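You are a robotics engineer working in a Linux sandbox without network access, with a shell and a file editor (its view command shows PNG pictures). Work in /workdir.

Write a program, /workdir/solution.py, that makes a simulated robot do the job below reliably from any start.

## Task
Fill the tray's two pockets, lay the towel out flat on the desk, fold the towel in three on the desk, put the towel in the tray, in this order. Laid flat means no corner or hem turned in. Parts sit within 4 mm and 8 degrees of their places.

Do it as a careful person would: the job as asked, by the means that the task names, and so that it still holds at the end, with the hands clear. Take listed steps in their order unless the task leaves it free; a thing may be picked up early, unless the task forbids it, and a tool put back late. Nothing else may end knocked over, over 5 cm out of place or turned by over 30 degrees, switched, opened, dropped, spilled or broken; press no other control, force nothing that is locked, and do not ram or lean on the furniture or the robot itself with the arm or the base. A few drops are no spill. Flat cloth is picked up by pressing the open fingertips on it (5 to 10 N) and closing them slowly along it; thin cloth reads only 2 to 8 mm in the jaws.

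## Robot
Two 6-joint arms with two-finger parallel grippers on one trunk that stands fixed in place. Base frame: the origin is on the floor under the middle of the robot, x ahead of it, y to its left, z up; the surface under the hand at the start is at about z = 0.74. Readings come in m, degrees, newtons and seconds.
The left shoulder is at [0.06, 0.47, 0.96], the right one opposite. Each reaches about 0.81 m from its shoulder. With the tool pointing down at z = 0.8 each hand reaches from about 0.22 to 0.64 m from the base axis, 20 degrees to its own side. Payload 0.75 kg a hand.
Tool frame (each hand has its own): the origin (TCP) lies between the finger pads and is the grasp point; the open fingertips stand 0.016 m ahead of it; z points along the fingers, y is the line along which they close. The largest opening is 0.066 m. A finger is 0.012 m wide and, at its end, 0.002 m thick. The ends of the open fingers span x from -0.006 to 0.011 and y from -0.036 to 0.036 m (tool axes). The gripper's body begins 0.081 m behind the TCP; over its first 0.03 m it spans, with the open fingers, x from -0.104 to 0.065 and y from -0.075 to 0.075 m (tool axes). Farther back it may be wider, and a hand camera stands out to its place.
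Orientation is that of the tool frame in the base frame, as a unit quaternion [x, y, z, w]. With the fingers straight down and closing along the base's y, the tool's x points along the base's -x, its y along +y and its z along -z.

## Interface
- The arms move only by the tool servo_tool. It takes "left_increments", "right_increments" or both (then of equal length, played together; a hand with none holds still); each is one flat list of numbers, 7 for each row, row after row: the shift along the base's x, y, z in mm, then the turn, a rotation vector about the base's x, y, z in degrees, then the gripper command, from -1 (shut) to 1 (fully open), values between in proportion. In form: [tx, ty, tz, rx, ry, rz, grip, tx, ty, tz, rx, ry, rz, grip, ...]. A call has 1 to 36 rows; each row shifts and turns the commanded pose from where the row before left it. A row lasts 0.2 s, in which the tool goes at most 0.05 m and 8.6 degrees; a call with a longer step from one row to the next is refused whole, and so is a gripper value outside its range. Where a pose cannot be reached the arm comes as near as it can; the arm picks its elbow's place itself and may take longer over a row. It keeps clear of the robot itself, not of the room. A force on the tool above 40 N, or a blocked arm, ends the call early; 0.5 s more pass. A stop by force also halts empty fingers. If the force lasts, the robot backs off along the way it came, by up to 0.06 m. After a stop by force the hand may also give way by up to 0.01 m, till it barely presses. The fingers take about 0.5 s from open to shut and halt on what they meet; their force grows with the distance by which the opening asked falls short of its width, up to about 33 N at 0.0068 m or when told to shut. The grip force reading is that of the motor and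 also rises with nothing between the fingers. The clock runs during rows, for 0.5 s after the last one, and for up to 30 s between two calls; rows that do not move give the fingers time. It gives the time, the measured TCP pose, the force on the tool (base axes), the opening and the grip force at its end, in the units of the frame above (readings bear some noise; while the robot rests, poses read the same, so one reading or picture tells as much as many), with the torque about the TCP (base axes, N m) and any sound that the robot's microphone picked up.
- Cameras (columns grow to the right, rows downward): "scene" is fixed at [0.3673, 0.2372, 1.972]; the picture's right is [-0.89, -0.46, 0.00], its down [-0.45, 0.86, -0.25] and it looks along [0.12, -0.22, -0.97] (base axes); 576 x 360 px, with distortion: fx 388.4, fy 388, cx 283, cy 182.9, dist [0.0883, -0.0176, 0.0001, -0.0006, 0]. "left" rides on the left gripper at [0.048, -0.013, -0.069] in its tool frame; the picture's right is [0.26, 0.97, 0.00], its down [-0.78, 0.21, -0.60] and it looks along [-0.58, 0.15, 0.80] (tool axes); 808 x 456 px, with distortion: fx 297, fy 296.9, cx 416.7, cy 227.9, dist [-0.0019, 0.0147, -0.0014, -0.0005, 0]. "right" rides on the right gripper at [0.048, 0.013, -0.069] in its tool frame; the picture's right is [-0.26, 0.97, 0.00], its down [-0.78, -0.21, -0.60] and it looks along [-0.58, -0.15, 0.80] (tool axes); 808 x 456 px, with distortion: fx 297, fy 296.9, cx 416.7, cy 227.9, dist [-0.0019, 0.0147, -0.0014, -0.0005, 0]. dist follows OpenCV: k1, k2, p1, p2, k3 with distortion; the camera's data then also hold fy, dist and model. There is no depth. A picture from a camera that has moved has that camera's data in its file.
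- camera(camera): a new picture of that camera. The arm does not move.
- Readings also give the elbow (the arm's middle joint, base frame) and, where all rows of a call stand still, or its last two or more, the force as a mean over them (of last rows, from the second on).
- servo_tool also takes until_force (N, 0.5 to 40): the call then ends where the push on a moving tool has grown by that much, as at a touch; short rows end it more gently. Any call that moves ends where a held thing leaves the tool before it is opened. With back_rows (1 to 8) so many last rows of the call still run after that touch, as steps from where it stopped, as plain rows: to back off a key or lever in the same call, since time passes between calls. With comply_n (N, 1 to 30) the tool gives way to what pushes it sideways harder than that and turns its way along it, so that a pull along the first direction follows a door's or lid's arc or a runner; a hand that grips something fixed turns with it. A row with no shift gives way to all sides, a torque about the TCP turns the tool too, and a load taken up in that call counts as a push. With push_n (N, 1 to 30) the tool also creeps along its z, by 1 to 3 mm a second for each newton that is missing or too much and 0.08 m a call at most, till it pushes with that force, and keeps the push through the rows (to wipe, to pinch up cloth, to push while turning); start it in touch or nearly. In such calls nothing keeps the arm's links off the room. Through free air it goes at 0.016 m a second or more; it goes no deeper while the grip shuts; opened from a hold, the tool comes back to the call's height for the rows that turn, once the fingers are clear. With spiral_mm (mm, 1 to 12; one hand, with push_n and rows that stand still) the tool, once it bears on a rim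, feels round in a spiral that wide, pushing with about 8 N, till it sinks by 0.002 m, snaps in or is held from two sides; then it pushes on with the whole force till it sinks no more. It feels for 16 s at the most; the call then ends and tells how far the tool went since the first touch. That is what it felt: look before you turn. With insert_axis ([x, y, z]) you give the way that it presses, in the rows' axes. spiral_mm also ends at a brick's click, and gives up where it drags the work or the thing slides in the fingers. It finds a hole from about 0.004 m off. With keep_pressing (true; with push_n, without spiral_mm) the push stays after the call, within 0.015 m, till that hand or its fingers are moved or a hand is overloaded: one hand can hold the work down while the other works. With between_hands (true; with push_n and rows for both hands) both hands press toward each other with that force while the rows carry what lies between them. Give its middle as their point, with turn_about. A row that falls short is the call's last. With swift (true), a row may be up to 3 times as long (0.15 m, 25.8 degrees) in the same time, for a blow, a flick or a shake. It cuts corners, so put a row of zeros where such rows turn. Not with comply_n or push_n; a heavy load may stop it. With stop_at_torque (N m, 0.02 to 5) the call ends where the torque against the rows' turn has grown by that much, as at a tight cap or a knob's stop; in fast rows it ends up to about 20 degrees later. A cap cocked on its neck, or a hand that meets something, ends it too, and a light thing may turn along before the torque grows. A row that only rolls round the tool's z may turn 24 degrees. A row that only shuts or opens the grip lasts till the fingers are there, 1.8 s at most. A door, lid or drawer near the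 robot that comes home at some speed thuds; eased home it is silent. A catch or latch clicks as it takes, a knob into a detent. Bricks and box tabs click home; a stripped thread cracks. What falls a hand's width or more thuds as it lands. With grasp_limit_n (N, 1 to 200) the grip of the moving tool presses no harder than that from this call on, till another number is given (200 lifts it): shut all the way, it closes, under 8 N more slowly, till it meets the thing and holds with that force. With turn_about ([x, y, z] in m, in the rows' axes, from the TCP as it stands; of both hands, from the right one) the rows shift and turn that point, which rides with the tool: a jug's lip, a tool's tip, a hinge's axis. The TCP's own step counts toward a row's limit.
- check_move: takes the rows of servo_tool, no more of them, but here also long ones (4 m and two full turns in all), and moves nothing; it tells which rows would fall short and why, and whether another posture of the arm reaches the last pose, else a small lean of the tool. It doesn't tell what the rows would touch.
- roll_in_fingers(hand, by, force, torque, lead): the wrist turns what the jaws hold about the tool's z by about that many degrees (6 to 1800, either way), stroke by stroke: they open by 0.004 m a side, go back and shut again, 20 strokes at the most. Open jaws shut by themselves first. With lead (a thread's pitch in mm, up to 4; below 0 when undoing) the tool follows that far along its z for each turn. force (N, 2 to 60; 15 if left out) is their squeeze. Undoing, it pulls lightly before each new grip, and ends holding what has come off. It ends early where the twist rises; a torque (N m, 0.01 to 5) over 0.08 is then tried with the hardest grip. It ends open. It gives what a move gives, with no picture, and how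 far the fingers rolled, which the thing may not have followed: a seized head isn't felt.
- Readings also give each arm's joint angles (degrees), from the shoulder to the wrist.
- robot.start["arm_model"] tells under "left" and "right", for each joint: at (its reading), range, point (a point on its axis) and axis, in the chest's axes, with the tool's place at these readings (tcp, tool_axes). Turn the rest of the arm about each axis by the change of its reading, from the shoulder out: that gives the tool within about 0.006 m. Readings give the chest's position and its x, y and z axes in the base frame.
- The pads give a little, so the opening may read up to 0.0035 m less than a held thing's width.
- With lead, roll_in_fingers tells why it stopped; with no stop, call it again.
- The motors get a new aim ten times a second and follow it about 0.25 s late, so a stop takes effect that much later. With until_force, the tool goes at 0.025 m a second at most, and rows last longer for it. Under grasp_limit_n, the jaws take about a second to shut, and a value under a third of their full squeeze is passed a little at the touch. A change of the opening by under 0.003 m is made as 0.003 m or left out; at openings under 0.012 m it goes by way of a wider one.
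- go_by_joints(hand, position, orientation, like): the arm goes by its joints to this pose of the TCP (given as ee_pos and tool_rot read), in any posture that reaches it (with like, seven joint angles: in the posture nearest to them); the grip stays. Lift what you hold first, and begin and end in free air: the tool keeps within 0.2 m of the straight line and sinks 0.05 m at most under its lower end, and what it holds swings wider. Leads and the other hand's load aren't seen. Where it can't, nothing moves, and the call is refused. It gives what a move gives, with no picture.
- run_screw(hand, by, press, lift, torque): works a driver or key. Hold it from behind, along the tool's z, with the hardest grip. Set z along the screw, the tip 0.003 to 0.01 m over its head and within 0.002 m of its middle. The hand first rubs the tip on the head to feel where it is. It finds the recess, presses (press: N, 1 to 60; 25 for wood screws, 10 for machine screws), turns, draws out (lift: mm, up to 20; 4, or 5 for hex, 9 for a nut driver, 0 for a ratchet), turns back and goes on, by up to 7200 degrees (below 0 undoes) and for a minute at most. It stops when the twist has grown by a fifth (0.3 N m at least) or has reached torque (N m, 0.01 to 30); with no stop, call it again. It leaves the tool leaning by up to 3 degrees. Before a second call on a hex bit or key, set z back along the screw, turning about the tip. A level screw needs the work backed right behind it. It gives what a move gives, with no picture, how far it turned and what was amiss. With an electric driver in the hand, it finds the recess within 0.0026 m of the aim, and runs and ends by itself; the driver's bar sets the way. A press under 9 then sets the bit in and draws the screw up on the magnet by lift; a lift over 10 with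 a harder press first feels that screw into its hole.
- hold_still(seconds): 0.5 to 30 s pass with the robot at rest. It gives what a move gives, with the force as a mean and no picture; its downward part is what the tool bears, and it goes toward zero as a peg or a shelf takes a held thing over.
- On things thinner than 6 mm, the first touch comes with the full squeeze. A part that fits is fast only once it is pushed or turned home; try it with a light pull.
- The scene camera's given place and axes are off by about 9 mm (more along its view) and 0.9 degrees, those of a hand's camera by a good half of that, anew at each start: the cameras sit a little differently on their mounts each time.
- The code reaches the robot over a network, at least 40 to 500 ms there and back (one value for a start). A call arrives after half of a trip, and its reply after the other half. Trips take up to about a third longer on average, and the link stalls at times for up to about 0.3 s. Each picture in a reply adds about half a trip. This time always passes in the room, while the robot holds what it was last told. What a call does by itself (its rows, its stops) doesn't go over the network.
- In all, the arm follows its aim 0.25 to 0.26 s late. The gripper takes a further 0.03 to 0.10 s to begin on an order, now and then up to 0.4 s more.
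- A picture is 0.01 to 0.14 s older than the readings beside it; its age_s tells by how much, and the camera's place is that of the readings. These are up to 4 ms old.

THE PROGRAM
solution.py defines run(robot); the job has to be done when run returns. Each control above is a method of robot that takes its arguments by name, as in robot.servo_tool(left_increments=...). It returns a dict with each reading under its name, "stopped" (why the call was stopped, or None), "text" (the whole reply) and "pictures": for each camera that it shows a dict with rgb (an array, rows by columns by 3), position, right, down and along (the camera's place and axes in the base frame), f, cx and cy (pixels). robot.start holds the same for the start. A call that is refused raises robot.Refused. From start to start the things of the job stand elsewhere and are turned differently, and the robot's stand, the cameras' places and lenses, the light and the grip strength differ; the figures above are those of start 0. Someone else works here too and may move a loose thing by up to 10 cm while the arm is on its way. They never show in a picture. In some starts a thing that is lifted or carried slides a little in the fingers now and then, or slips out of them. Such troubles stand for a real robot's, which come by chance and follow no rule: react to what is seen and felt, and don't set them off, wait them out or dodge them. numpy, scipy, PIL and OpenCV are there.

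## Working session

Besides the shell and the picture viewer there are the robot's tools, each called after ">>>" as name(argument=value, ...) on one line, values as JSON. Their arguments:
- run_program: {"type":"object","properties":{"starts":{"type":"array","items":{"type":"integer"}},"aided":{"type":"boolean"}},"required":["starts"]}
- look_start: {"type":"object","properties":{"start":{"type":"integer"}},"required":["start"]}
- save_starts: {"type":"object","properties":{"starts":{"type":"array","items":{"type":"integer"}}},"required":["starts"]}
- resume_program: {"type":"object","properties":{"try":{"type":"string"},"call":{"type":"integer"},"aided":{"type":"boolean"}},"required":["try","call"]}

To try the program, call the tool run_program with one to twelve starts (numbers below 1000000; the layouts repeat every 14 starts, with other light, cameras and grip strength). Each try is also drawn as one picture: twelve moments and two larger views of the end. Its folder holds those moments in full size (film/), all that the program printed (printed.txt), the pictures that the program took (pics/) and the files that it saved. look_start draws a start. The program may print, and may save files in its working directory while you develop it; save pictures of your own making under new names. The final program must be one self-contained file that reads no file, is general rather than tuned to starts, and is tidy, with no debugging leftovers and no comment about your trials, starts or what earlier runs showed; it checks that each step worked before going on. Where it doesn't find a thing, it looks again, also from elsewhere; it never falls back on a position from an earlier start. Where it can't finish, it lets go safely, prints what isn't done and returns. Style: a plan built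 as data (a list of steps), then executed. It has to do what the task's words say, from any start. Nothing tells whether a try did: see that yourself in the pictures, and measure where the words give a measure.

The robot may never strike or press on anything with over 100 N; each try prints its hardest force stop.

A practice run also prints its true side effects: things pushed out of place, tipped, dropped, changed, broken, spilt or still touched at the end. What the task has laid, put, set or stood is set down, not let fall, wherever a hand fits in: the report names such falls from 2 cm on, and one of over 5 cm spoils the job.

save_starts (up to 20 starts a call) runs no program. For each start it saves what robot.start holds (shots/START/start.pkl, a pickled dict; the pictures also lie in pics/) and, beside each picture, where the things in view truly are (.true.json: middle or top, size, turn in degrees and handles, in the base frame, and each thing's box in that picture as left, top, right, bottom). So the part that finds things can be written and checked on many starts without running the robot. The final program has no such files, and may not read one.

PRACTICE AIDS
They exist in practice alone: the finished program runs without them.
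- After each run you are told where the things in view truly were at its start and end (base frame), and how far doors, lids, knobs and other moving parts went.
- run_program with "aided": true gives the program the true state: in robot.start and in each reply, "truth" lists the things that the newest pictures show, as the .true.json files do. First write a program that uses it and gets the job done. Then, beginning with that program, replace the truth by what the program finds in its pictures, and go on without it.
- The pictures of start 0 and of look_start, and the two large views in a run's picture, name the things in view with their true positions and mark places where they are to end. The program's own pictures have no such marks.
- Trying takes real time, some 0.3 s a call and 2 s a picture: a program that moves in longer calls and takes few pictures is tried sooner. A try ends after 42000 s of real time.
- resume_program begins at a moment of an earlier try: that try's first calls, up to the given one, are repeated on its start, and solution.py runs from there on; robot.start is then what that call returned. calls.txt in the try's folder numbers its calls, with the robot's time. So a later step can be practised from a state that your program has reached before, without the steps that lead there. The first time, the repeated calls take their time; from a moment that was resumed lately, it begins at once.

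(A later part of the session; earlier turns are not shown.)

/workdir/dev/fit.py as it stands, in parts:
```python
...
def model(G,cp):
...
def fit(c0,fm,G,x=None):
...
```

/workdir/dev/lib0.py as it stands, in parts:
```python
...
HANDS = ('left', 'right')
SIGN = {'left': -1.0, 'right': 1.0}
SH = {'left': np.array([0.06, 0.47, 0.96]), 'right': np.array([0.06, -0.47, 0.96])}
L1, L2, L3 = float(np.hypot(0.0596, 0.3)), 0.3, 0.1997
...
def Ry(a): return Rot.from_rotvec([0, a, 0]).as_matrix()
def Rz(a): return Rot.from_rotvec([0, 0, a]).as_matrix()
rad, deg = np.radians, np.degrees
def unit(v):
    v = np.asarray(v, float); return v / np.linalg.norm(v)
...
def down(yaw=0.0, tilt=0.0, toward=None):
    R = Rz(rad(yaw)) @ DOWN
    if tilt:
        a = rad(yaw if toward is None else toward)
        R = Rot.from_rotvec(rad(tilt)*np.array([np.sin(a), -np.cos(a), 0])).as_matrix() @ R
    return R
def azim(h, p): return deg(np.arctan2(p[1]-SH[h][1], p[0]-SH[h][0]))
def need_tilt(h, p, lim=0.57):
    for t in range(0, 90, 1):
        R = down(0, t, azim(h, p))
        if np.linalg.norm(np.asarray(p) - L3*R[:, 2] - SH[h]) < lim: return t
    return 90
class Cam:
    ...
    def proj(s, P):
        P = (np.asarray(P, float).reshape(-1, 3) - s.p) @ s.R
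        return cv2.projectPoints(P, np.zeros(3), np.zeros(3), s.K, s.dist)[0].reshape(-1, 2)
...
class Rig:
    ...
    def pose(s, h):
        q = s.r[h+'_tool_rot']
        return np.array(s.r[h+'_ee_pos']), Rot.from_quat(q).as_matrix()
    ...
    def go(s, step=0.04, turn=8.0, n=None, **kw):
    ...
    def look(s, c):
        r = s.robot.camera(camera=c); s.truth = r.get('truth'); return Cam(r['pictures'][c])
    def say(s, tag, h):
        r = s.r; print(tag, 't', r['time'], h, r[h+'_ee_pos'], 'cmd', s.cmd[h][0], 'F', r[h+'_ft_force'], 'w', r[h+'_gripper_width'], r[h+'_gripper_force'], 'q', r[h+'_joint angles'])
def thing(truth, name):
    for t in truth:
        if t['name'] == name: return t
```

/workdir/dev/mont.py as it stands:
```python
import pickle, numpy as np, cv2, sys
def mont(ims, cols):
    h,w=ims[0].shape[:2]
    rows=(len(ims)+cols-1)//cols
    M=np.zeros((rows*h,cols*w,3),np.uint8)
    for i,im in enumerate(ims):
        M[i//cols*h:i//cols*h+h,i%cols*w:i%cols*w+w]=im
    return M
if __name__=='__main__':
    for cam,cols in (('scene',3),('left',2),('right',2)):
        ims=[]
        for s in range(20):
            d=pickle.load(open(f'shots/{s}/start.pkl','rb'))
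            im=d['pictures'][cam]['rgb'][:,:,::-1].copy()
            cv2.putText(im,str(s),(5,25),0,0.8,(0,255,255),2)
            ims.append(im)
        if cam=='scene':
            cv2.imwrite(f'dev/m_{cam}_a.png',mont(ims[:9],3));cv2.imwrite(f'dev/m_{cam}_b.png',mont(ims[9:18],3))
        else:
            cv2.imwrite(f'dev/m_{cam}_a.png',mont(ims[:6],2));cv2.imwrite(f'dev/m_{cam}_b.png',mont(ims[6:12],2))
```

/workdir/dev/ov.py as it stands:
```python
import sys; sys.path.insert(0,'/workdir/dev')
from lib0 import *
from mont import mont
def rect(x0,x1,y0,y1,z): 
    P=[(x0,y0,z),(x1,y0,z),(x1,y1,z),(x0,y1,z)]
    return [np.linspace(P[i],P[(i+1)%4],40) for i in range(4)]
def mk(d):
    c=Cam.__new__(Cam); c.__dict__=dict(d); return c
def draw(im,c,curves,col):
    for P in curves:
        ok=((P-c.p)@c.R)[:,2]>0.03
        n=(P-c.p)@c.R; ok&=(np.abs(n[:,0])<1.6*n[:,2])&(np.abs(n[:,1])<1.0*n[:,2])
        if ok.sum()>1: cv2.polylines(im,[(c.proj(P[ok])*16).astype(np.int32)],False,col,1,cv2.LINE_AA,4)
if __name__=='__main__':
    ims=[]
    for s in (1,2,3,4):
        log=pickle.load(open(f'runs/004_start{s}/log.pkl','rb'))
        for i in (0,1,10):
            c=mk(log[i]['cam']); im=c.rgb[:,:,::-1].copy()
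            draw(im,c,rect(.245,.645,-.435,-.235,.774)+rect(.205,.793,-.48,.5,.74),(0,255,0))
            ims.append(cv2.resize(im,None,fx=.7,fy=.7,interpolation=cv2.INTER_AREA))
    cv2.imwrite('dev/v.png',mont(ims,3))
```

```bash
cd /workdir; cat > dev/fit3.py <<'E'
import sys; sys.path.insert(0,'/workdir/dev')
from fit import *
out,G=pickle.load(open('dev/fit2.pkl','rb'))
def frames(h,q):
    s=SIGN[h];q=rad(np.asarray(q,float)); 
    R1=Rz(s*q[0]);R2=R1@Ry(q[1]);e=SH[h]+R2@[.0596,0,.3];R3=R2@Ry(q[2]);w=e+R3@[0,0,.3];R4=R3@Rz(s*q[3]);R5=R4@Ry(q[4]);R6=R5@Rz(s*q[5])
    ax=[R1[:,2],R1[:,1],R1[:,1],R3[:,2],R4[:,1],R5[:,2]];pt=[SH[h],SH[h],e,w,w,w]
    ms=[(1.0,(SH[h]+e)/2,1),(.9,(e+w)/2,2),(.9,w+R6[:,2]*.08,5)]
    tau=[sum(np.cross(c-pt[j],[0,0,-9.8*m])@ax[j] for m,c,k in ms if k>=j) for j in range(6)]
    return ax,pt,np.array(tau)
def corrected(l,v,mode):
    h=l['h'];q=np.array(l['r'][h+'_joint angles'])[[0,1,3,4,5,6]];ax,pt,tau=frames(h,q);c=mk(l['cam'])
    Rt=Rot.from_quat(l['r'][h+'_tool_rot']).as_matrix()
    dq=v[:6].copy()
    if 'g' in mode: dq[[1,2,4]]+=v[12:15]*tau[[1,2,4]]/np.array([5,3,.5])
    if 'b' in mode: dq+=v[15:21]*l['dir']
    p=c.p+Rt@v[9:12];R=Rot.from_rotvec(Rt@v[6:9]).as_matrix()@c.R
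    for j in range(5,-1,-1):
        D=Rot.from_rotvec(ax[j]*dq[j]).as_matrix();p=pt[j]+D@(p-pt[j]);R=D@R
    if 'B' in mode:
        D=Rot.from_rotvec(v[21:24]).as_matrix();p=SH[h]+D@(p-SH[h])+v[24:27];R=D@R
    c.p,c.R=p,R;return c
sig=np.r_[[rad(2)]*6,[rad(.6)]*3,[.005]*3,[rad(1)]*3,[rad(1)]*6,[rad(.5)]*3,[.003]*3]
if __name__=='__main__':
  for s in (1,2,3,4):
    log=pickle.load(open(f'runs/004_start{s}/log.pkl','rb'))
    st=pickle.load(open(f'shots/{s}/start.pkl','rb'));prev=np.array(st['right_joint angles'])
    for l in log[:9]:
        q=np.array(l['r']['right_joint angles']);l['dir']=np.sign(q-prev)[[0,1,3,4,5,6]];prev=q
    I=[0,1,2,3,4,5,6,7,8]
    M={i:model(G,out[s,i][6])[0][out[s,i][2]] for i in I}
    for mode in ('','g','gb','gB'):
        def rr(v): return [((corrected(log[i],v*sig,mode).proj(M[i])-out[s,i][3])*out[s,i][4]).sum(1) for i in I]
        o=least_squares(lambda v:np.r_[np.concatenate(rr(v)),v],np.zeros(27),loss='soft_l1',max_nfev=25)
        v=o.x*sig
        print(s,mode.ljust(3),np.round([np.median(np.abs(r)) for r in rr(o.x)],1),'dq',np.round(deg(v[:6]),1),'mount',np.round(deg(v[6:9]),1),np.round(v[9:12]*1e3,1),'g',np.round(deg(v[12:15]),1),np.round(deg(v[15:21]),1) if 'b' in mode else '',(np.round(deg(v[21:24]),1),np.round(v[24:]*1e3)) if 'B' in mode else '')
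E
time python3 dev/fit3.py
```

```text
1     [0.3 0.4 0.3 0.6 0.7 1.4 0.4 1.  0.4] dq [-0.7 -0.5  0.8  2.8 -1.6 -1.9] mount [-0.  -0.3  0.6] [-0.1  1.   7.4] g [0. 0. 0.]  
1 g   [0.3 0.4 0.3 0.5 0.7 1.3 0.4 1.  0.2] dq [-0.7 -1.   1.1  2.7 -1.2 -2.2] mount [-0.1 -0.2  0.9] [-0.5  1.1  9.7] g [ 0.2 -0.4  0.5]  
1 gb  [0.2 0.3 0.1 0.3 0.3 0.7 0.3 1.6 0.8] dq [-0.7 -1.   0.5  2.7 -1.  -1.6] mount [ 0.1 -0.2  0.2] [-0.2  1.5 10.9] g [0.2 0.  0. ] [ 0.1  0.  -0.1  0.1 -0.2  0. ] 
1 gB  [0.1 0.4 0.2 0.4 0.4 0.9 0.4 1.1 0.5] dq [-0.7  0.5 -0.4  2.7 -1.4 -1.4] mount [-0.1 -0.2  0.1] [-0.8  0.6 11.2] g [-0.3  0.1  0.7]  (array([ 0.1,  0.1, -0. ]), array([-5., -3.,  3.]))
2     [0.2 0.2 0.3 0.6 0.5 1.4 0.6 0.7 0.8] dq [ 0.4 -0.3  0.5 -0.3 -1.   2.6] mount [-0.3  0.1  0.3] [-9.6 -0.1  8.7] g [0. 0. 0.]  
2 g   [0.2 0.2 0.3 0.6 0.5 1.  0.7 1.  0.3] dq [ 0.4 -1.1  0.9 -0.3 -0.7  1.6] mount [-0.3  0.1  1.2] [-10.    0.4  10.9] g [ 0.4 -0.4  0.2]  
2 gb  [0.3 0.1 0.1 0.3 0.7 0.6 0.4 1.6 0.3] dq [ 0.4 -0.7  1.6 -0.3 -0.8  2.7] mount [-0.2  0.2  0.2] [-9.9  0.1  9.6] g [ 0.2 -1.   1.2] [0.1 0.1 0.  0.1 0.2 0.1] 
2 gB  [0.2 0.2 0.1 0.2 0.3 0.4 0.2 0.8 0.4] dq [ 0.1 -0.   0.  -0.3 -0.7  2.3] mount [-0.2  0.1  0.3] [-9.8 -0.1 12.2] g [ 0.1 -0.2  0.3]  (array([-0.1, -0.1,  0. ]), array([-3.,  0.,  2.]))
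3     [0.3 0.6 0.3 0.6 0.2 2.5 0.3 0.8 0.9] dq [ 0.   0.6 -1.1 -1.4  1.9  2.6] mount [ 0.1 -0.4  0.1] [ 3.8 -0.8 -0.9] g [0. 0. 0.]  
3 g   [0.2 0.4 0.3 0.6 0.3 1.6 0.2 0.7 1.6] dq [ 0.1  1.5 -1.4 -1.5  1.9  2.9] mount [ 0.1 -0.5 -0. ] [ 4.1 -1.1 -2.5] g [-0.4  0.1  0.1]  
3 gb  [0.2 0.1 0.3 0.4 0.2 0.7 0.2 0.8 0.4] dq [ 0.2  1.6 -1.  -1.5  1.7  2.8] mount [ 0.  -0.6  0.2] [ 4.6 -1.3 -3.4] g [-0.4 -0.2  0.5] [-0.1  0.   0.   0.   0.1 -0.1] 
3 gB  [0.1 0.1 0.1 0.1 0.2 0.5 0.3 0.8 0.8] dq [ 0.4  0.  -0.1 -1.4  1.8  3. ] mount [ 0.1 -0.5  0.2] [ 4.6 -0.9  0. ] g [ 0.  -0.1  0.1]  (array([-0.1,  0. ,  0. ]), array([5., 1., 2.]))
4     [0.4 0.8 0.5 1.3 0.7 7.5 0.6 1.2 0.4] dq [ 2.  -1.3  1.9 -1.2 -4.   3.8] mount [-0.  -0.  -0.3] [ 2.2  0.2 -2.2] g [0. 0. 0.]  
4 g   [0.3 0.8 0.6 1.6 1.1 5.4 0.5 0.6 1.1] dq [ 1.8 -2.7  2.4 -1.1 -3.7  4.8] mount [-0.1  0.1 -1.5] [ 2.1 -1.   1. ] g [ 0.6 -0.3  0.1]  
4 gb  [0.3 0.3 0.6 0.9 0.6 1.1 0.6 1.1 2.1] dq [ 1.4 -3.1  2.5 -0.9 -3.4  3.2] mount [ 0.   0.1 -0.3] [1.6 1.2 2.6] g [ 0.8 -0.5  0.1] [ 0.3  0.  -0.1  0.  -0.2  0.2] 
4 gB  [0.1 0.4 0.3 0.1 0.2 0.3 0.3 0.4 0.3] dq [ 0.5  0.2 -0.3 -1.1 -3.5  2.3] mount [ 0.   0.  -0.2] [ 0.8 -0.   2.3] g [-0.1  0.1  0.3]  (array([0.2, 0.1, 0. ]), array([-13.,   0.,   3.]))
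real	0m42.412s
user	1m0.986s
sys	0m0.225s
```

```bash
cd /workdir; cat > dev/fit4.py <<'E'
import sys; sys.path.insert(0,'/workdir/dev')
from fit3 import *
def corr(l,v,mode):
    h=l['h'];q=np.array(l['r'][h+'_joint angles'])[[0,1,3,4,5,6]];ax,pt,tau=frames(h,q);c=mk(l['cam'])
    Rt=Rot.from_quat(l['r'][h+'_tool_rot']).as_matrix();tcp=np.array(l['r'][h+'_ee_pos'])
    dq=v[:6].copy()
    if 'g' in mode: dq[[1,2,4]]+=v[12:15]*tau[[1,2,4]]/np.array([5,3,.5])
    p=c.p+Rt@v[9:12];R=Rot.from_rotvec(Rt@v[6:9]).as_matrix()@c.R;t=tcp.copy()
    for j in range(5,-1,-1):
        o=pt[j]
        if 'T' in mode and j>=3: o=tcp
        if 'n' in mode and j<3: continue
        D=Rot.from_rotvec(ax[j]*dq[j]).as_matrix();p=o+D@(p-o);t=o+D@(t-o);R=D@R
    if 'B' in mode: p=p+v[24:27];t=t+v[24:27]
    c.p,c.R=p,R;c.t=t-tcp;return c
sig[24:]=.008
for s in (1,2,3,4):
    log=pickle.load(open(f'runs/004_start{s}/log.pkl','rb'))
    I=[0,1,2,3,4,5,6,7,8]
    M={i:model(G,out[s,i][6])[0][out[s,i][2]] for i in I}
    for mode in ('B','nB','T','TB','TnB'):
        def rr(v): return [((corr(log[i],v*sig,mode).proj(M[i])-out[s,i][3])*out[s,i][4]).sum(1) for i in I]
        o=least_squares(lambda v:np.r_[np.concatenate(rr(v))*2,v],np.zeros(27),loss='soft_l1',max_nfev=25)
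        v=o.x*sig
        print(s,mode.ljust(3),'%5.0f'%o.cost,np.round([np.median(np.abs(r)) for r in rr(o.x)],1),'dq',np.round(deg(v[:6]),1),'mnt',np.round(deg(v[6:9]),1),np.round(v[9:12]*1e3,1),'B',np.round(v[24:]*1e3),'tcp',*[np.round(1e3*corr(log[i],v,mode).t).astype(int) for i in (1,6,8)])
E
time python3 dev/fit4.py
```

```text
1 B    1125 [0.1 0.5 0.2 0.4 0.5 0.9 0.4 1.1 0.5] dq [ -0.9  -0.2   0.1   2.8  -1.4 -12.5] mnt [-0.  -0.2 11. ] [-4.2  9.4  3.8] B [-4. -1. -5.] tcp [-2  4 -4] [ 0  1 -3] [ 0  3 -1]
1 nB   1872 [0.2 0.3 0.4 0.4 1.  1.5 0.4 2.  1.3] dq [ 0.   0.   0.   2.7 -1.4 30. ] mnt [ -0.2  -0.2 -30.7] [ -0.4 -25.    5.9] B [-2. -5. -2.] tcp [-2  4 -2] [-1  5 -1] [-4  5  1]
1 T    3266 [0.8 0.7 0.7 0.9 0.9 1.5 1.9 1.6 5. ] dq [ 0.6 -0.2  0.   2.9 -1.7  1.4] mnt [-0.4 -0.  -1.8] [-0.2 -2.1  7.5] B [0. 0. 0.] tcp [-2  2  1] [-2  5  1] [-4  4  2]
1 TB   2084 [0.6 0.8 0.4 0.4 0.4 1.2 1.1 1.1 1.3] dq [-0.5 -0.6 -0.2  3.  -1.1 18.4] mnt [ -0.3   0.1 -19.5] [ -0.  -17.1  -2.7] B [ -5.   5. -13.] tcp [-2  4 -9] [-3  1 -7] [ 0  2 -6]
1 TnB  2570 [0.7 0.7 0.9 0.5 0.6 1.3 1.9 1.4 4.4] dq [ 0.   0.   0.   2.9 -1.6  2.3] mnt [-0.3 -0.1 -3.1] [ 0.2 -3.1  5.3] B [-1.  4. -2.] tcp [-1  4 -2] [-1  4 -2] [-1  4 -2]
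2 B     831 [0.2 0.2 0.1 0.2 0.2 0.4 0.2 0.6 0.4] dq [ 0.1  0.  -0.  -0.3 -0.9  2.3] mnt [-0.2  0.1  0.3] [-9.9 -0.1  9.1] B [-3.  0. -0.] tcp [0 2 0] [0 1 1] [-1  2  0]
2 nB    839 [0.2 0.2 0.1 0.2 0.2 0.4 0.2 0.6 0.6] dq [ 0.   0.   0.  -0.3 -0.9  2. ] mnt [-0.2  0.1  0.5] [-10.   0.   9.] B [-3.  1. -0.] tcp [0 2 0] [0 1 1] [0 2 0]
2 T    1104 [0.2 0.2 0.1 0.4 0.4 0.7 0.6 0.6 0.5] dq [  0.2  -0.1   0.   -0.3  -0.9 -19.8] mnt [-0.3  0.1 22.5] [-17.5  13.4   9.7] B [0. 0. 0.] tcp [-1  1  1] [-1  2  1] [-2  2  1]
2 TB    896 [0.3 0.1 0.2 0.1 0.2 0.3 0.4 0.7 0.4] dq [-0.   0.1 -0.3 -0.3 -0.9 -1.9] mnt [-0.2  0.1  4.3] [-10.8   2.5  10.5] B [-2.  1.  1.] tcp [-1  2  1] [-1  1  1] [-1  1  1]
2 TnB   963 [0.2 0.2 0.2 0.2 0.3 0.4 0.5 0.7 0.5] dq [  0.    0.    0.   -0.3  -1.  -11.1] mnt [-0.2  0.1 13.6] [-13.5   8.2  11.1] B [-0.  1.  2.] tcp [0 1 2] [0 1 2] [0 1 2]
3 B     596 [0.1 0.1 0.1 0.1 0.2 0.4 0.2 0.7 0.7] dq [ 0.5  0.1 -0.2 -1.5  1.6  2.8] mnt [ 0.1 -0.5  0.4] [ 4.4 -0.7 -1.1] B [5. 0. 1.] tcp [ 3 -4  1] [ 1 -2  0] [ 1 -3 -1]
3 nB   1030 [0.3 0.2 0.3 0.2 0.3 0.9 0.5 1.3 1.6] dq [ 0.   0.   0.  -1.4  1.6  0.5] mnt [ 0.1 -0.5  2.2] [ 4.2  0.9 -0.7] B [5. 3. 1.] tcp [ 3 -4  1] [ 2 -3  0] [ 4 -4  0]
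3 T    2141 [0.4 0.3 0.3 0.9 0.7 2.  1.1 1.1 4.3] dq [-0.7  0.1 -0.1 -1.6  1.9  0.4] mnt [ 0.3 -0.7  1.8] [ 4.4  1.3 -1.6] B [0. 0. 0.] tcp [ 3 -2  0] [ 2 -5  0] [ 5 -4  0]
3 TB   1036 [0.3 0.3 0.2 0.3 0.5 0.7 0.5 1.4 1.6] dq [ 0.4  0.2  0.  -1.5  1.6  3. ] mnt [ 0.2 -0.6  0.2] [4.8 0.1 0.7] B [ 4. -5.  4.] tcp [ 2 -3  3] [ 3 -1  2] [ 1 -2  1]
3 TnB  1261 [0.4 0.2 0.2 0.3 0.3 1.3 1.4 1.2 3.2] dq [ 0.   0.   0.  -1.5  1.8  2.2] mnt [ 0.2 -0.6  0.6] [ 4.4  0.4 -2.2] B [ 2. -3. -0.] tcp [ 2 -3  0] [ 2 -3  0] [ 2 -3  0]
4 B     536 [0.2 0.3 0.4 0.2 0.3 0.2 0.2 0.5 0.3] dq [ 0.5  0.1 -0.3 -1.  -3.4 17.5] mnt [  0.1   0.  -15.5] [  2.4 -13.3  -1.2] B [-13.   0.  -1.] tcp [-2  8  0] [-2  6  5] [-5 10  1]
4 nB    924 [0.4 0.5 0.3 0.5 0.3 0.2 0.7 0.5 0.9] dq [ 0.   0.   0.  -0.9 -3.6  2.9] mnt [ 0.1  0.  -1.2] [ 1.3 -1.  -0.4] B [-13.   3.   1.] tcp [-2  8  1] [-1  5  5] [-2  9  2]
4 T    2617 [0.6 0.7 0.7 2.  0.7 3.1 1.1 1.2 0.5] dq [ 1.3 -0.3 -0.2 -1.2 -3.3 17.2] mnt [ -0.   -0.  -14.5] [  3.2 -12.4   2.2] B [0. 0. 0.] tcp [-2  6  3] [-2 11  4] [-9 10  4]
4 TB   1449 [0.6 0.5 0.3 0.3 0.4 0.2 0.3 1.6 0.4] dq [ 0.1  0.4 -1.2 -1.  -3.  13.2] mnt [  0.    0.1 -11.5] [  2.7 -10.3   6.8] B [-8.  3.  5.] tcp [-3  8  8] [-4  5  9] [-6  7  8]
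4 TnB  2081 [0.4 1.5 0.3 0.3 0.4 2.1 1.3 1.6 0.6] dq [ 0.   0.   0.  -1.1 -3.6  1.7] mnt [ 0.1 -0.1 -0.1] [ 2.5 -0.9  9.1] B [-2.  7. 10.] tcp [-2  7 10] [-2  7 10] [-2  7 10]
real	0m59.536s
user	1m31.976s
sys	0m0.196s
```

```bash
cd /workdir
cat > dev/cl.py <<'E'
ZT = 0.758
def towel(g, tag, cam='scene'):
    g.look(cam); t = thing(g.truth, 'towel')
    if t is None: g.look('scene'); t = thing(g.truth, 'towel')
    oc = np.array(t['own_corners'])
    print(tag, 't', g.r['time'], 'open', t['lies_open'], 'top', t['top_z'], oc.round(3).tolist(), 'sides', np.linalg.norm(oc - np.roll(oc, -1, 0), axis=1).round(3), {k: v for k, v in t.items() if k not in ('name','box','lies_open','top_z','own_corners','corners','centre')})
    return oc, np.array(t['centre'])
def air(h, p, yaw=None, lim=0.56, mint=0):
    p = np.asarray(p, float); a = azim(h, p)
    return p, down(a if yaw is None else yaw, max(mint, need_tilt(h, p, lim)), a)
def flat_pose(h, p, close):
    """pose with level fingertips, closing as near to the direction close as the reach allows"""
    p = np.asarray(p, float); best = None
    want = deg(np.arctan2(close[1], close[0])) - 90; az = azim(h, p)
    for d in range(-180, 181, 5):
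        yaw = want + d; off = min(abs(d), 180 - abs(d)); rel = (yaw - az + 180) % 360 - 180
        if abs(rel) > 110: continue
        for t in range(0, 41, 2):
            R = down(yaw, t)
            if all(np.linalg.norm(p + [0, 0, dz] - L3*R[:, 2] - SH[h]) < 0.585 for dz in (0, 0.05)):
                c = off + 0.5*t + 0.1*abs(rel)
                if best is None or c < best[0]: best = (c, R, az + rel, t)
                break
    print('   pose', h, p, 'yaw', round(best[2]), 'tilt', best[3])
    return best[1]
def tip_pose(xy, R, z):
    return np.array([xy[0], xy[1], z]) - R @ [0.0025, 0, 0.016]
def pinch(g, spec, width=1.0, shots=False, rows=8, press=7):
    Rs = {h: flat_pose(h, [*xy[:2], ZT], c) for h, (xy, c) in spec.items()}
    P = {h: tip_pose(spec[h][0], Rs[h], 0.74) for h in spec}
    g.go(**{h: [(P[h] + [0, 0, 0.07], Rs[h], width), (P[h] + [0, 0, 0.012], Rs[h], width)] for h in spec})
    g.go(**{h: (None, None, width) for h in spec}, n=[5], push_n=press)
    for h in spec: g.say('  pressed', h)
    if shots:
        for h in spec: g.look(h)
    g.go(**{h: (None, None, -1) for h in spec}, n=[rows], push_n=press)
    for h in spec: g.cmd[h] = g.pose(h)[0], g.cmd[h][1]
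    g.go(**{h: (g.cmd[h][0] + [0, 0, 0.04],) for h in spec}, step=0.02)
    for h in spec: g.say('  shut', h)
    if shots:
        for h in spec: g.look(h)
def perp(d): return np.array([-d[1], d[0], 0])
def lay_path(start, end, n=8):
    start, end = np.array(start, float), np.array(end, float)
    return [start + (end - start)*t for t in np.linspace(0, 1, n+1)[1:]]
E
cat > dev/e3.py <<'E'
def run(robot):
    g = Rig(robot)
    t = thing(robot.start['truth'], 'towel'); oc = np.array(t['own_corners']); m = np.array(t['centre'])
    x0 = thing(robot.start['truth'], 'desk')['top'][0] - 0.3
    A = oc[2]; d = unit((m - A)*[1, 1, 0])
    g.go(right=air('right', [0.3, -0.3, 0.95]), step=0.05)
    pinch(g, {'left': (A + 0.022*d, perp(d))}, shots=True)
    g.go(left=[air('left', [0.52, 0.2, 1.1]), air('left', [0.47, 0.05, 1.31]), air('left', [0.44, -0.06, 1.29])], step=0.05)
    g.go(left=(None,), n=[3])
    g.go(left=[air('left', p) for p in ([0.44, -0.06, 1.25], [0.44, 0.08, 1.14], [0.44, 0.22, 1.04])], step=0.03)
    oc, m = towel(g, 'tail')
    C = oc[0]; d = unit((m - C)*[1, 1, 0])
    pinch(g, {'right': (C + 0.022*d, perp(d))}, shots=True)
    xs = x0 + 0.12
    g.go(left=air('left', [xs+0.04, 0.26, 1.08]), right=air('right', [xs+0.04, -0.2, 1.08]))
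    g.go(left=air('left', [xs, 0.28, 1.05]), right=air('right', [xs, -0.21, 1.05]), n=[5])
    towel(g, 'diag')
    g.go(left=[air('left', [xs + a, 0.28, z]) for a, z in ((0, 1.0), (0.12, 0.88), (0.3, 0.77))],
         right=[air('right', [xs + a, -0.21, z+0.01]) for a, z in ((0, 1.0), (0.12, 0.88), (0.3, 0.78))], step=0.03)
    g.go(right=(None, None, 1), n=[3])
    g.go(right=[air('right', g.cmd['right'][0] + [0, 0, 0.1]), ([0.33, -0.15, 1.02], down(60, -5))], step=0.05)
    g.look('right')
    oc, m = towel(g, 'laid')
    B = oc[3]; d = unit(unit((oc[2] - B)*[1, 1, 0]) + unit((oc[0] - B)*[1, 1, 0]))
    pinch(g, {'right': (B + 0.022*d, perp(d))}, shots=True)
    g.go(left=[air('left', [0.5, 0.2, 1.0]), air('left', [0.42, 0.15, 1.24])], right=[air('right', [0.4, -0.02, 1.0]), air('right', [0.42, -0.11, 1.24])])
    xs = x0 + 0.06
    g.go(left=air('left', [xs, 0.15, 1.22]), right=air('right', [xs, -0.11, 1.22]), step=0.03)
    towel(g, 'hang')
    pts = ((0, 1.19), (0.1, 1.08), (0.25, 0.93), (0.40, 0.80), (0.45, 0.765))
    g.go(left=[air('left', [xs + a, 0.15, z], lim=0.58) for a, z in pts], right=[air('right', [xs + a, -0.11, z], lim=0.58) for a, z in pts], step=0.03)
    g.look('left'); g.look('right')
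    g.go(left=(None, None, 1), right=(None, None, 1), n=[4])
    g.go(**{h: air(h, g.cmd[h][0] + [0, 0, 0.08], lim=0.58) for h in HANDS})
    g.go(left=([0.33, 0.25, 1.08], down(-50, -10)), right=([0.3, -0.25, 1.08], down(50, -10)), step=0.05)
    g.look('left'); g.look('right'); towel(g, 'flat')
E
cat dev/lib0.py dev/cl.py dev/e3.py > solution.py
```

```text
(no output)
```

>>> run_program(starts=[1,3,8,12], aided=true)

```text
start 1: the program crashed; ended at 42 s after 25 calls; force stops 0; side effects: gt towel is still touched; picture: runs/005_start1/film.png
truly, at the start (base frame, m): bath salts jar middle [0.286, 0.282, 0.773], turned -143.0 degrees; wrapped soap middle [0.426, 0.446, 0.765], turned 98.0 degrees; towel middle [0.536, 0.324, 0.759], its own corners [[0.538, 0.388, 0.743], [0.437, 0.311, 0.743], [0.636, 0.196, 0.743], [0.548, 0.436, 0.765]], 30% lying open; desk top [0.499, 0.01, 0.74], turned -90.0 degrees; tray top [0.478, -0.335, 0.745], turned -90.0 degrees; gift tray middle [0.445, -0.335, 0.757], turned -90.0 degrees
truly, at the end (base frame, m): bath salts jar middle [0.286, 0.282, 0.773], turned -143.0 degrees; wrapped soap middle [0.426, 0.446, 0.765], turned 98.0 degrees; towel middle [0.563, 0.098, 0.749], its own corners [[0.703, -0.099, 0.749], [0.442, -0.034, 0.744], [0.632, 0.283, 0.765], [0.417, 0.168, 0.747]], 53% lying open; desk top [0.499, 0.01, 0.74], turned -90.0 degrees; tray top [0.478, -0.346, 0.745], turned -92.0 degrees; gift tray middle [0.445, -0.344, 0.757], turned -92.0 degrees
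   pose left [0.6225 0.2133 0.758 ] yaw -52 tilt 12
  pressed t 6.4 left [0.6184, 0.214, 0.7589] cmd [0.6219 0.214  0.7682] F [-18.5, 8.1, 9.8] w 0.0652 0.0 q [22.5, 63.0, 0.0, 44.1, 7.4, 63.6, -31.9]
  short left [0.6163 0.2172 0.7673] [0.6298 0.2225 0.7982]
  shut t 11.5 left [0.6163, 0.2172, 0.7673] cmd [0.6163 0.2172 0.7673] F [5.5, -2.4, -4.4] w 0.0038 24.1 q [22.3, 63.1, 0.0, 42.2, 7.3, 67.2, -32.2]
  short left [ 0.4558 -0.0662  1.3016] [ 0.44 -0.06  1.29]
tail t 20.6 open 0.23 top 1.065 [[0.422, 0.03, 0.746], [0.367, 0.092, 0.747], [0.457, 0.215, 1.035], [0.441, 0.228, 0.844]] sides [0.083 0.326 0.192 0.222] {}
   pose right [0.4208 0.052  0.758 ] yaw 93 tilt 20
  pressed t 25.3 right [0.4221, 0.049, 0.7564] cmd [0.421  0.0488 0.7679] F [-8.8, -10.3, 4.4] w 0.0659 0.0 q [50.5, 66.0, 0.0, 40.0, 16.6, 61.7, -48.9]
  short right [0.418  0.0519 0.7657] [0.4267 0.0547 0.7948]
  shut t 29.6 right [0.418, 0.0519, 0.7657] cmd [0.418  0.0519 0.7657] F [8.6, 9.2, -4.0] w 0.0043 23.9 q [50.9, 66.7, 0.0, 36.7, 16.2, 65.6, -47.5]
  short right [ 0.3203 -0.1934  1.0697] [ 0.319 -0.21   1.05 ]
diag t 34.3 open 0.23 top 1.074 [[0.3, -0.201, 1.069], [0.257, -0.018, 0.894], [0.337, 0.269, 1.044], [0.298, 0.153, 0.902]] sides [0.257 0.334 0.187 0.391] {}
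  short left [0.5984 0.2651 0.7789] [0.619 0.28  0.77 ]
laid t 42.1 open 0.53 top 0.789 [[0.703, -0.099, 0.749], [0.442, -0.034, 0.744], [0.632, 0.283, 0.765], [0.417, 0.168, 0.747]] sides [0.269 0.37  0.244 0.391] {}
Traceback (most recent call last):
  File "solution.py", line 179, in run
    pinch(g, {'right': (B + 0.022*d, perp(d))}, shots=True)
    ~~~~~^^^^^^^^^^^^^^^^^^^^^^^^^^^^^^^^^^^^^^^^^^^^^^^^^^
  File "solution.py", line 138, in pinch
    Rs = {h: flat_pose(h, [*xy[:2], ZT], c) for h, (xy, c) in spec.items()}
             ~~~~~~~~~^^^^^^^^^^^^^^^^^^^^^
  File "solution.py", line 133, in flat_pose
    print('   pose', h, p, 'yaw', round(best[2]), 'tilt', best[3])
                                        ~~~~^^^
TypeError: 'NoneType' object is not subscriptable

start 3: the program crashed; ended at 53 s after 25 calls; force stops 0; side effects: gt towel is still touched; picture: runs/005_start3/film.png
truly, at the start (base frame, m): bath salts jar middle [0.403, 0.402, 0.773], turned -59.0 degrees; wrapped soap middle [0.3, 0.389, 0.765], turned -1.0 degrees; towel middle [0.549, 0.274, 0.759], its own corners [[0.556, 0.348, 0.743], [0.448, 0.266, 0.743], [0.645, 0.129, 0.743], [0.597, 0.386, 0.757]], 33% lying open; desk top [0.499, 0.01, 0.74], turned -90.0 degrees; tray top [0.478, -0.335, 0.745], turned -90.0 degrees; gift tray middle [0.445, -0.335, 0.757], turned -90.0 degrees
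truly, at the end (base frame, m): bath salts jar middle [0.403, 0.402, 0.773], turned -59.0 degrees; wrapped soap middle [0.3, 0.389, 0.765], turned -1.0 degrees; towel middle [0.562, 0.101, 0.748], its own corners [[0.665, -0.131, 0.759], [0.431, -0.01, 0.743], [0.643, 0.274, 0.769], [0.412, 0.176, 0.743]], 56% lying open; desk top [0.499, 0.01, 0.74], turned -90.0 degrees; tray top [0.48, -0.343, 0.745], turned -92.0 degrees; gift tray middle [0.447, -0.342, 0.757], turned -92.0 degrees
   pose left [0.6329 0.1473 0.758 ] yaw -56 tilt 26
  pressed t 6.7 left [0.6326, 0.1535, 0.7606] cmd [0.6302 0.1513 0.7675] F [-12.5, 5.5, 7.4] w 0.0659 0.1 q [24.8, 63.2, 0.0, 46.8, 18.3, 48.5, -41.0]
  short left [0.6276 0.1514 0.7647] [0.6387 0.1491 0.7996]
  shut t 19.9 left [0.6276, 0.1514, 0.7647] cmd [0.6276 0.1514 0.7647] F [5.6, -2.3, -4.2] w 0.0064 4.2 q [25.1, 63.9, 0.0, 43.9, 17.4, 53.0, -39.4]
  short left [ 0.4484 -0.0709  1.3048] [ 0.44 -0.06  1.29]
tail t 29.7 open 0.2 top 1.059 [[0.452, 0.08, 0.744], [0.449, 0.108, 0.749], [0.465, 0.204, 1.035], [0.456, 0.229, 0.827]] sides [0.029 0.302 0.21  0.171] {}
   pose right [0.4454 0.101  0.758 ] yaw 82 tilt 38
  pressed t 35.0 right [0.4461, 0.0885, 0.7652] cmd [0.4444 0.0932 0.7661] F [-11.4, -13.3, 8.6] w 0.0658 0.0 q [49.3, 64.9, 0.0, 46.8, 33.0, 41.1, -53.2]
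  short right [0.441  0.0913 0.7759] [0.4522 0.0905 0.8035]
  shut t 39.3 right [0.441, 0.0913, 0.7759] cmd [0.441  0.0913 0.7759] F [10.8, 10.8, -4.9] w 0.0026 25.2 q [49.9, 64.4, 0.0, 45.0, 30.5, 44.1, -50.0]
  short right [ 0.3235 -0.1973  1.0704] [ 0.319 -0.21   1.05 ]
diag t 44.1 open 0.23 top 1.065 [[0.331, -0.198, 1.061], [0.243, -0.014, 0.905], [0.342, 0.257, 1.047], [0.246, 0.149, 0.888]] sides [0.257 0.322 0.215 0.397] {}
laid t 52.6 open 0.56 top 0.785 [[0.665, -0.131, 0.759], [0.431, -0.01, 0.743], [0.643, 0.274, 0.769], [0.412, 0.176, 0.743]] sides [0.264 0.355 0.252 0.398] {}
Traceback (most recent call last):
  File "solution.py", line 179, in run
    pinch(g, {'right': (B + 0.022*d, perp(d))}, shots=True)
    ~~~~~^^^^^^^^^^^^^^^^^^^^^^^^^^^^^^^^^^^^^^^^^^^^^^^^^^
  File "solution.py", line 138, in pinch
    Rs = {h: flat_pose(h, [*xy[:2], ZT], c) for h, (xy, c) in spec.items()}
             ~~~~~~~~~^^^^^^^^^^^^^^^^^^^^^
  File "solution.py", line 133, in flat_pose
    print('   pose', h, p, 'yaw', round(best[2]), 'tilt', best[3])
                                        ~~~~^^^
TypeError: 'NoneType' object is not subscriptable

start 8: the program crashed; ended at 51 s after 25 calls; force stops 0; side effects: gt towel is still touched; picture: runs/005_start8/film.png
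truly, at the start (base frame, m): bath salts jar middle [0.268, 0.32, 0.773], turned 138.0 degrees; wrapped soap middle [0.344, 0.433, 0.765], turned 58.0 degrees; towel middle [0.458, 0.356, 0.758], its own corners [[0.379, 0.374, 0.743], [0.36, 0.32, 0.744], [0.596, 0.259, 0.743], [0.465, 0.484, 0.743]], 33% lying open; desk top [0.449, 0.01, 0.74], turned -90.0 degrees; tray top [0.428, -0.335, 0.745], turned -90.0 degrees; gift tray middle [0.395, -0.335, 0.757], turned -90.0 degrees
truly, at the end (base frame, m): bath salts jar middle [0.268, 0.32, 0.773], turned 138.0 degrees; wrapped soap middle [0.344, 0.433, 0.765], turned 58.0 degrees; towel middle [0.522, 0.11, 0.751], its own corners [[0.518, -0.11, 0.748], [0.493, -0.028, 0.745], [0.587, 0.279, 0.755], [0.361, 0.188, 0.743]], 47% lying open; desk top [0.449, 0.01, 0.74], turned -90.0 degrees; tray top [0.429, -0.347, 0.745], turned -93.0 degrees; gift tray middle [0.396, -0.346, 0.757], turned -93.0 degrees
   pose left [0.578  0.2717 0.758 ] yaw -35 tilt 0
  pressed t 6.4 left [0.5778, 0.2735, 0.7581] cmd [0.58   0.2702 0.768 ] F [-8.4, 3.5, 9.5] w 0.066 0.0 q [20.5, 55.1, 0.0, 59.6, 0.8, 65.1, -14.5]
  short left [0.5708 0.2709 0.7723] [0.5781 0.2665 0.7981]
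  shut t 11.6 left [0.5708, 0.2709, 0.7723] cmd [0.5708 0.2709 0.7723] F [6.4, -2.5, -4.0] w 0.0043 17.9 q [21.1, 53.7, 0.0, 59.4, 0.6, 68.3, -14.7]
  short left [0.4499 0.2147 1.0609] [0.44 0.22 1.04]
tail t 20.9 open 0.25 top 1.063 [[0.432, 0.014, 0.743], [0.417, 0.171, 0.743], [0.472, 0.204, 1.047], [0.446, 0.303, 0.834]] sides [0.158 0.311 0.236 0.303] {}
   pose right [0.4308 0.036  0.758 ] yaw 93 tilt 18
  pressed t 26.1 right [0.4311, 0.0319, 0.7581] cmd [0.4309 0.0334 0.768 ] F [-9.8, -12.6, 5.4] w 0.066 0.1 q [49.2, 64.3, 0.0, 42.9, 15.5, 61.9, -49.9]
  short right [0.4254 0.0346 0.7694] [0.4298 0.041  0.7977]
  shut t 36.3 right [0.4254, 0.0346, 0.7694] cmd [0.4254 0.0346 0.7694] F [9.5, 11.3, -4.4] w 0.0067 2.0 q [49.7, 64.1, 0.0, 40.9, 15.1, 65.3, -48.7]
  short right [ 0.27   -0.19    1.0691] [ 0.269 -0.21   1.05 ]
diag t 41.3 open 0.17 top 1.064 [[0.259, -0.199, 1.064], [0.293, -0.063, 0.951], [0.285, 0.262, 1.037], [0.259, 0.15, 0.868]] sides [0.18  0.336 0.204 0.4  ] {}
  short left [0.5563 0.2619 0.7668] [0.569 0.28  0.77 ]
laid t 50.0 open 0.47 top 0.78 [[0.518, -0.11, 0.748], [0.493, -0.028, 0.745], [0.586, 0.279, 0.755], [0.361, 0.188, 0.743]] sides [0.086 0.321 0.243 0.337] {}
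Traceback (most recent call last):
  File "solution.py", line 179, in run
    pinch(g, {'right': (B + 0.022*d, perp(d))}, shots=True)
    ~~~~~^^^^^^^^^^^^^^^^^^^^^^^^^^^^^^^^^^^^^^^^^^^^^^^^^^
  File "solution.py", line 138, in pinch
    Rs = {h: flat_pose(h, [*xy[:2], ZT], c) for h, (xy, c) in spec.items()}
             ~~~~~~~~~^^^^^^^^^^^^^^^^^^^^^
  File "solution.py", line 133, in flat_pose
    print('   pose', h, p, 'yaw', round(best[2]), 'tilt', best[3])
                                        ~~~~^^^
TypeError: 'NoneType' object is not subscriptable

start 12: the program crashed; ended at 50 s after 25 calls; force stops 1, the hardest at 40 N; side effects: gt towel is still touched; picture: runs/005_start12/film.png
truly, at the start (base frame, m): bath salts jar middle [0.39, 0.45, 0.773], turned 153.0 degrees; wrapped soap middle [0.309, 0.41, 0.765], turned 48.0 degrees; towel middle [0.478, 0.272, 0.758], its own corners [[0.472, 0.342, 0.743], [0.384, 0.241, 0.743], [0.595, 0.148, 0.743], [0.504, 0.384, 0.76]], 32% lying open; desk top [0.499, 0.01, 0.74], turned -90.0 degrees; tray top [0.478, -0.335, 0.745], turned -90.0 degrees; gift tray middle [0.445, -0.335, 0.757], turned -90.0 degrees
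truly, at the end (base frame, m): bath salts jar middle [0.39, 0.45, 0.773], turned 153.0 degrees; wrapped soap middle [0.309, 0.41, 0.765], turned 48.0 degrees; towel middle [0.579, 0.085, 0.751], its own corners [[0.595, -0.15, 0.743], [0.497, -0.04, 0.75], [0.644, 0.278, 0.755], [0.433, 0.157, 0.743]], 44% lying open; desk top [0.499, 0.01, 0.74], turned -90.0 degrees; tray top [0.48, -0.34, 0.745], turned -91.0 degrees; gift tray middle [0.447, -0.339, 0.757], turned -91.0 degrees
   pose left [0.5799 0.164  0.758 ] yaw -47 tilt 8
  pressed t 6.6 left [0.5744, 0.1643, 0.7577] cmd [0.5801 0.1638 0.7682] F [-15.5, 9.0, 10.7] w 0.0657 0.1 q [29.6, 60.6, 0.0, 48.9, 3.5, 63.4, -18.3]
  short left [0.5737 0.1697 0.7685] [0.5857 0.174  0.797 ]
  shut t 12.8 left [0.5737, 0.1697, 0.7685] cmd [0.5737 0.1697 0.7685] F [4.9, -1.9, -3.0] w 0.0036 33.1 q [29.3, 60.2, 0.0, 47.4, 3.1, 67.0, -18.3]
  short left [0.4495 0.2087 1.066 ] [0.44 0.22 1.04]
tail t 22.9 open 0.16 top 1.08 [[0.447, 0.087, 0.744], [0.452, 0.091, 0.748], [0.475, 0.205, 1.049], [0.464, 0.286, 0.865]] sides [0.008 0.323 0.201 0.234] {}
   pose right [0.4413 0.1083 0.758 ] yaw 85 tilt 40
  pressed t 29.2 right [0.444, 0.1048, 0.7573] cmd [0.4406 0.0999 0.7659] F [-8.6, -12.4, 6.0] w 0.066 0.0 q [49.7, 69.6, 0.0, 39.6, 35.3, 42.9, -55.3]
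  short right [0.4386 0.1055 0.772 ] [0.4419 0.1086 0.7954]
  shut t 33.5 right [0.4386, 0.1055, 0.772] cmd [0.4386 0.1055 0.772 ] F [8.8, 10.0, -5.6] w 0.0087 27.1 q [50.2, 68.0, 0.0, 39.2, 32.8, 45.8, -52.5]
  short left [0.3459 0.2283 1.0748] [0.359 0.26  1.08 ]
  short right [ 0.3401 -0.1491  1.0913] [ 0.359 -0.2    1.08 ]
  stopped: stopped in row 4 (right hand): the force on the tool passed its limit at 40 N (the readings are from after the stop); the commanded pose is now the measured one
diag t 38.9 open 0.22 top 1.082 [[0.315, -0.167, 1.065], [0.362, -0.053, 0.871], [0.355, 0.225, 1.05], [0.271, 0.178, 0.868]] sides [0.23  0.331 0.206 0.4  ] {}
laid t 49.0 open 0.44 top 0.782 [[0.595, -0.15, 0.743], [0.497, -0.04, 0.75], [0.644, 0.278, 0.755], [0.433, 0.157, 0.743]] sides [0.147 0.35  0.244 0.347] {}
Traceback (most recent call last):
  File "solution.py", line 179, in run
    pinch(g, {'right': (B + 0.022*d, perp(d))}, shots=True)
    ~~~~~^^^^^^^^^^^^^^^^^^^^^^^^^^^^^^^^^^^^^^^^^^^^^^^^^^
  File "solution.py", line 138, in pinch
    Rs = {h: flat_pose(h, [*xy[:2], ZT], c) for h, (xy, c) in spec.items()}
             ~~~~~~~~~^^^^^^^^^^^^^^^^^^^^^
  File "solution.py", line 133, in flat_pose
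    print('   pose', h, p, 'yaw', round(best[2]), 'tilt', best[3])
                                        ~~~~^^^
TypeError: 'NoneType' object is not subscriptable
```

```bash
cd /workdir; ls -d runs/*; grep -h -v "pose\|pressed" runs/005_start*/printed.txt | cut -c1-220
```

```text
runs/002_start0
runs/003_start1
runs/004_start1
runs/004_start2
runs/004_start3
runs/004_start4
runs/005_start1
runs/005_start12
runs/005_start3
runs/005_start8
  short left [0.6163 0.2172 0.7673] [0.6298 0.2225 0.7982]
  shut t 11.5 left [0.6163, 0.2172, 0.7673] cmd [0.6163 0.2172 0.7673] F [5.5, -2.4, -4.4] w 0.0038 24.1 q [22.3, 63.1, 0.0, 42.2, 7.3, 67.2, -32.2]
  short left [ 0.4558 -0.0662  1.3016] [ 0.44 -0.06  1.29]
tail t 20.6 open 0.23 top 1.065 [[0.422, 0.03, 0.746], [0.367, 0.092, 0.747], [0.457, 0.215, 1.035], [0.441, 0.228, 0.844]] sides [0.083 0.326 0.192 0.222] {}
  short right [0.418  0.0519 0.7657] [0.4267 0.0547 0.7948]
  shut t 29.6 right [0.418, 0.0519, 0.7657] cmd [0.418  0.0519 0.7657] F [8.6, 9.2, -4.0] w 0.0043 23.9 q [50.9, 66.7, 0.0, 36.7, 16.2, 65.6, -47.5]
  short right [ 0.3203 -0.1934  1.0697] [ 0.319 -0.21   1.05 ]
diag t 34.3 open 0.23 top 1.074 [[0.3, -0.201, 1.069], [0.257, -0.018, 0.894], [0.337, 0.269, 1.044], [0.298, 0.153, 0.902]] sides [0.257 0.334 0.187 0.391] {}
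  short left [0.5984 0.2651 0.7789] [0.619 0.28  0.77 ]
laid t 42.1 open 0.53 top 0.789 [[0.703, -0.099, 0.749], [0.442, -0.034, 0.744], [0.632, 0.283, 0.765], [0.417, 0.168, 0.747]] sides [0.269 0.37  0.244 0.391] {}
Traceback (most recent call last):
  File "solution.py", line 179, in run
    pinch(g, {'right': (B + 0.022*d, perp(d))}, shots=True)
    ~~~~~^^^^^^^^^^^^^^^^^^^^^^^^^^^^^^^^^^^^^^^^^^^^^^^^^^
  File "solution.py", line 138, in pinch
TypeError: 'NoneType' object is not subscriptable
  short left [0.5737 0.1697 0.7685] [0.5857 0.174  0.797 ]
  shut t 12.8 left [0.5737, 0.1697, 0.7685] cmd [0.5737 0.1697 0.7685] F [4.9, -1.9, -3.0] w 0.0036 33.1 q [29.3, 60.2, 0.0, 47.4, 3.1, 67.0, -18.3]
  short left [0.4495 0.2087 1.066 ] [0.44 0.22 1.04]
tail t 22.9 open 0.16 top 1.08 [[0.447, 0.087, 0.744], [0.452, 0.091, 0.748], [0.475, 0.205, 1.049], [0.464, 0.286, 0.865]] sides [0.008 0.323 0.201 0.234] {}
  short right [0.4386 0.1055 0.772 ] [0.4419 0.1086 0.7954]
  shut t 33.5 right [0.4386, 0.1055, 0.772] cmd [0.4386 0.1055 0.772 ] F [8.8, 10.0, -5.6] w 0.0087 27.1 q [50.2, 68.0, 0.0, 39.2, 32.8, 45.8, -52.5]
  short left [0.3459 0.2283 1.0748] [0.359 0.26  1.08 ]
  short right [ 0.3401 -0.1491  1.0913] [ 0.359 -0.2    1.08 ]
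diag t 38.9 open 0.22 top 1.082 [[0.315, -0.167, 1.065], [0.362, -0.053, 0.871], [0.355, 0.225, 1.05], [0.271, 0.178, 0.868]] sides [0.23  0.331 0.206 0.4  ] {}
laid t 49.0 open 0.44 top 0.782 [[0.595, -0.15, 0.743], [0.497, -0.04, 0.75], [0.644, 0.278, 0.755], [0.433, 0.157, 0.743]] sides [0.147 0.35  0.244 0.347] {}
Traceback (most recent call last):
  File "solution.py", line 179, in run
    pinch(g, {'right': (B + 0.022*d, perp(d))}, shots=True)
    ~~~~~^^^^^^^^^^^^^^^^^^^^^^^^^^^^^^^^^^^^^^^^^^^^^^^^^^
  File "solution.py", line 138, in pinch
TypeError: 'NoneType' object is not subscriptable
  short left [0.6276 0.1514 0.7647] [0.6387 0.1491 0.7996]
  shut t 19.9 left [0.6276, 0.1514, 0.7647] cmd [0.6276 0.1514 0.7647] F [5.6, -2.3, -4.2] w 0.0064 4.2 q [25.1, 63.9, 0.0, 43.9, 17.4, 53.0, -39.4]
  short left [ 0.4484 -0.0709  1.3048] [ 0.44 -0.06  1.29]
tail t 29.7 open 0.2 top 1.059 [[0.452, 0.08, 0.744], [0.449, 0.108, 0.749], [0.465, 0.204, 1.035], [0.456, 0.229, 0.827]] sides [0.029 0.302 0.21  0.171] {}
  short right [0.441  0.0913 0.7759] [0.4522 0.0905 0.8035]
  shut t 39.3 right [0.441, 0.0913, 0.7759] cmd [0.441  0.0913 0.7759] F [10.8, 10.8, -4.9] w 0.0026 25.2 q [49.9, 64.4, 0.0, 45.0, 30.5, 44.1, -50.0]
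  short right [ 0.3235 -0.1973  1.0704] [ 0.319 -0.21   1.05 ]
diag t 44.1 open 0.23 top 1.065 [[0.331, -0.198, 1.061], [0.243, -0.014, 0.905], [0.342, 0.257, 1.047], [0.246, 0.149, 0.888]] sides [0.257 0.322 0.215 0.397] {}
laid t 52.6 open 0.56 top 0.785 [[0.665, -0.131, 0.759], [0.431, -0.01, 0.743], [0.643, 0.274, 0.769], [0.412, 0.176, 0.743]] sides [0.264 0.355 0.252 0.398] {}
Traceback (most recent call last):
  File "solution.py", line 179, in run
    pinch(g, {'right': (B + 0.022*d, perp(d))}, shots=True)
    ~~~~~^^^^^^^^^^^^^^^^^^^^^^^^^^^^^^^^^^^^^^^^^^^^^^^^^^
  File "solution.py", line 138, in pinch
TypeError: 'NoneType' object is not subscriptable
  short left [0.5708 0.2709 0.7723] [0.5781 0.2665 0.7981]
  shut t 11.6 left [0.5708, 0.2709, 0.7723] cmd [0.5708 0.2709 0.7723] F [6.4, -2.5, -4.0] w 0.0043 17.9 q [21.1, 53.7, 0.0, 59.4, 0.6, 68.3, -14.7]
  short left [0.4499 0.2147 1.0609] [0.44 0.22 1.04]
tail t 20.9 open 0.25 top 1.063 [[0.432, 0.014, 0.743], [0.417, 0.171, 0.743], [0.472, 0.204, 1.047], [0.446, 0.303, 0.834]] sides [0.158 0.311 0.236 0.303] {}
  short right [0.4254 0.0346 0.7694] [0.4298 0.041  0.7977]
  shut t 36.3 right [0.4254, 0.0346, 0.7694] cmd [0.4254 0.0346 0.7694] F [9.5, 11.3, -4.4] w 0.0067 2.0 q [49.7, 64.1, 0.0, 40.9, 15.1, 65.3, -48.7]
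  short right [ 0.27   -0.19    1.0691] [ 0.269 -0.21   1.05 ]
diag t 41.3 open 0.17 top 1.064 [[0.259, -0.199, 1.064], [0.293, -0.063, 0.951], [0.285, 0.262, 1.037], [0.259, 0.15, 0.868]] sides [0.18  0.336 0.204 0.4  ] {}
  short left [0.5563 0.2619 0.7668] [0.569 0.28  0.77 ]
laid t 50.0 open 0.47 top 0.78 [[0.518, -0.11, 0.748], [0.493, -0.028, 0.745], [0.586, 0.279, 0.755], [0.361, 0.188, 0.743]] sides [0.086 0.321 0.243 0.337] {}
Traceback (most recent call last):
  File "solution.py", line 179, in run
    pinch(g, {'right': (B + 0.022*d, perp(d))}, shots=True)
    ~~~~~^^^^^^^^^^^^^^^^^^^^^^^^^^^^^^^^^^^^^^^^^^^^^^^^^^
  File "solution.py", line 138, in pinch
TypeError: 'NoneType' object is not subscriptable
```

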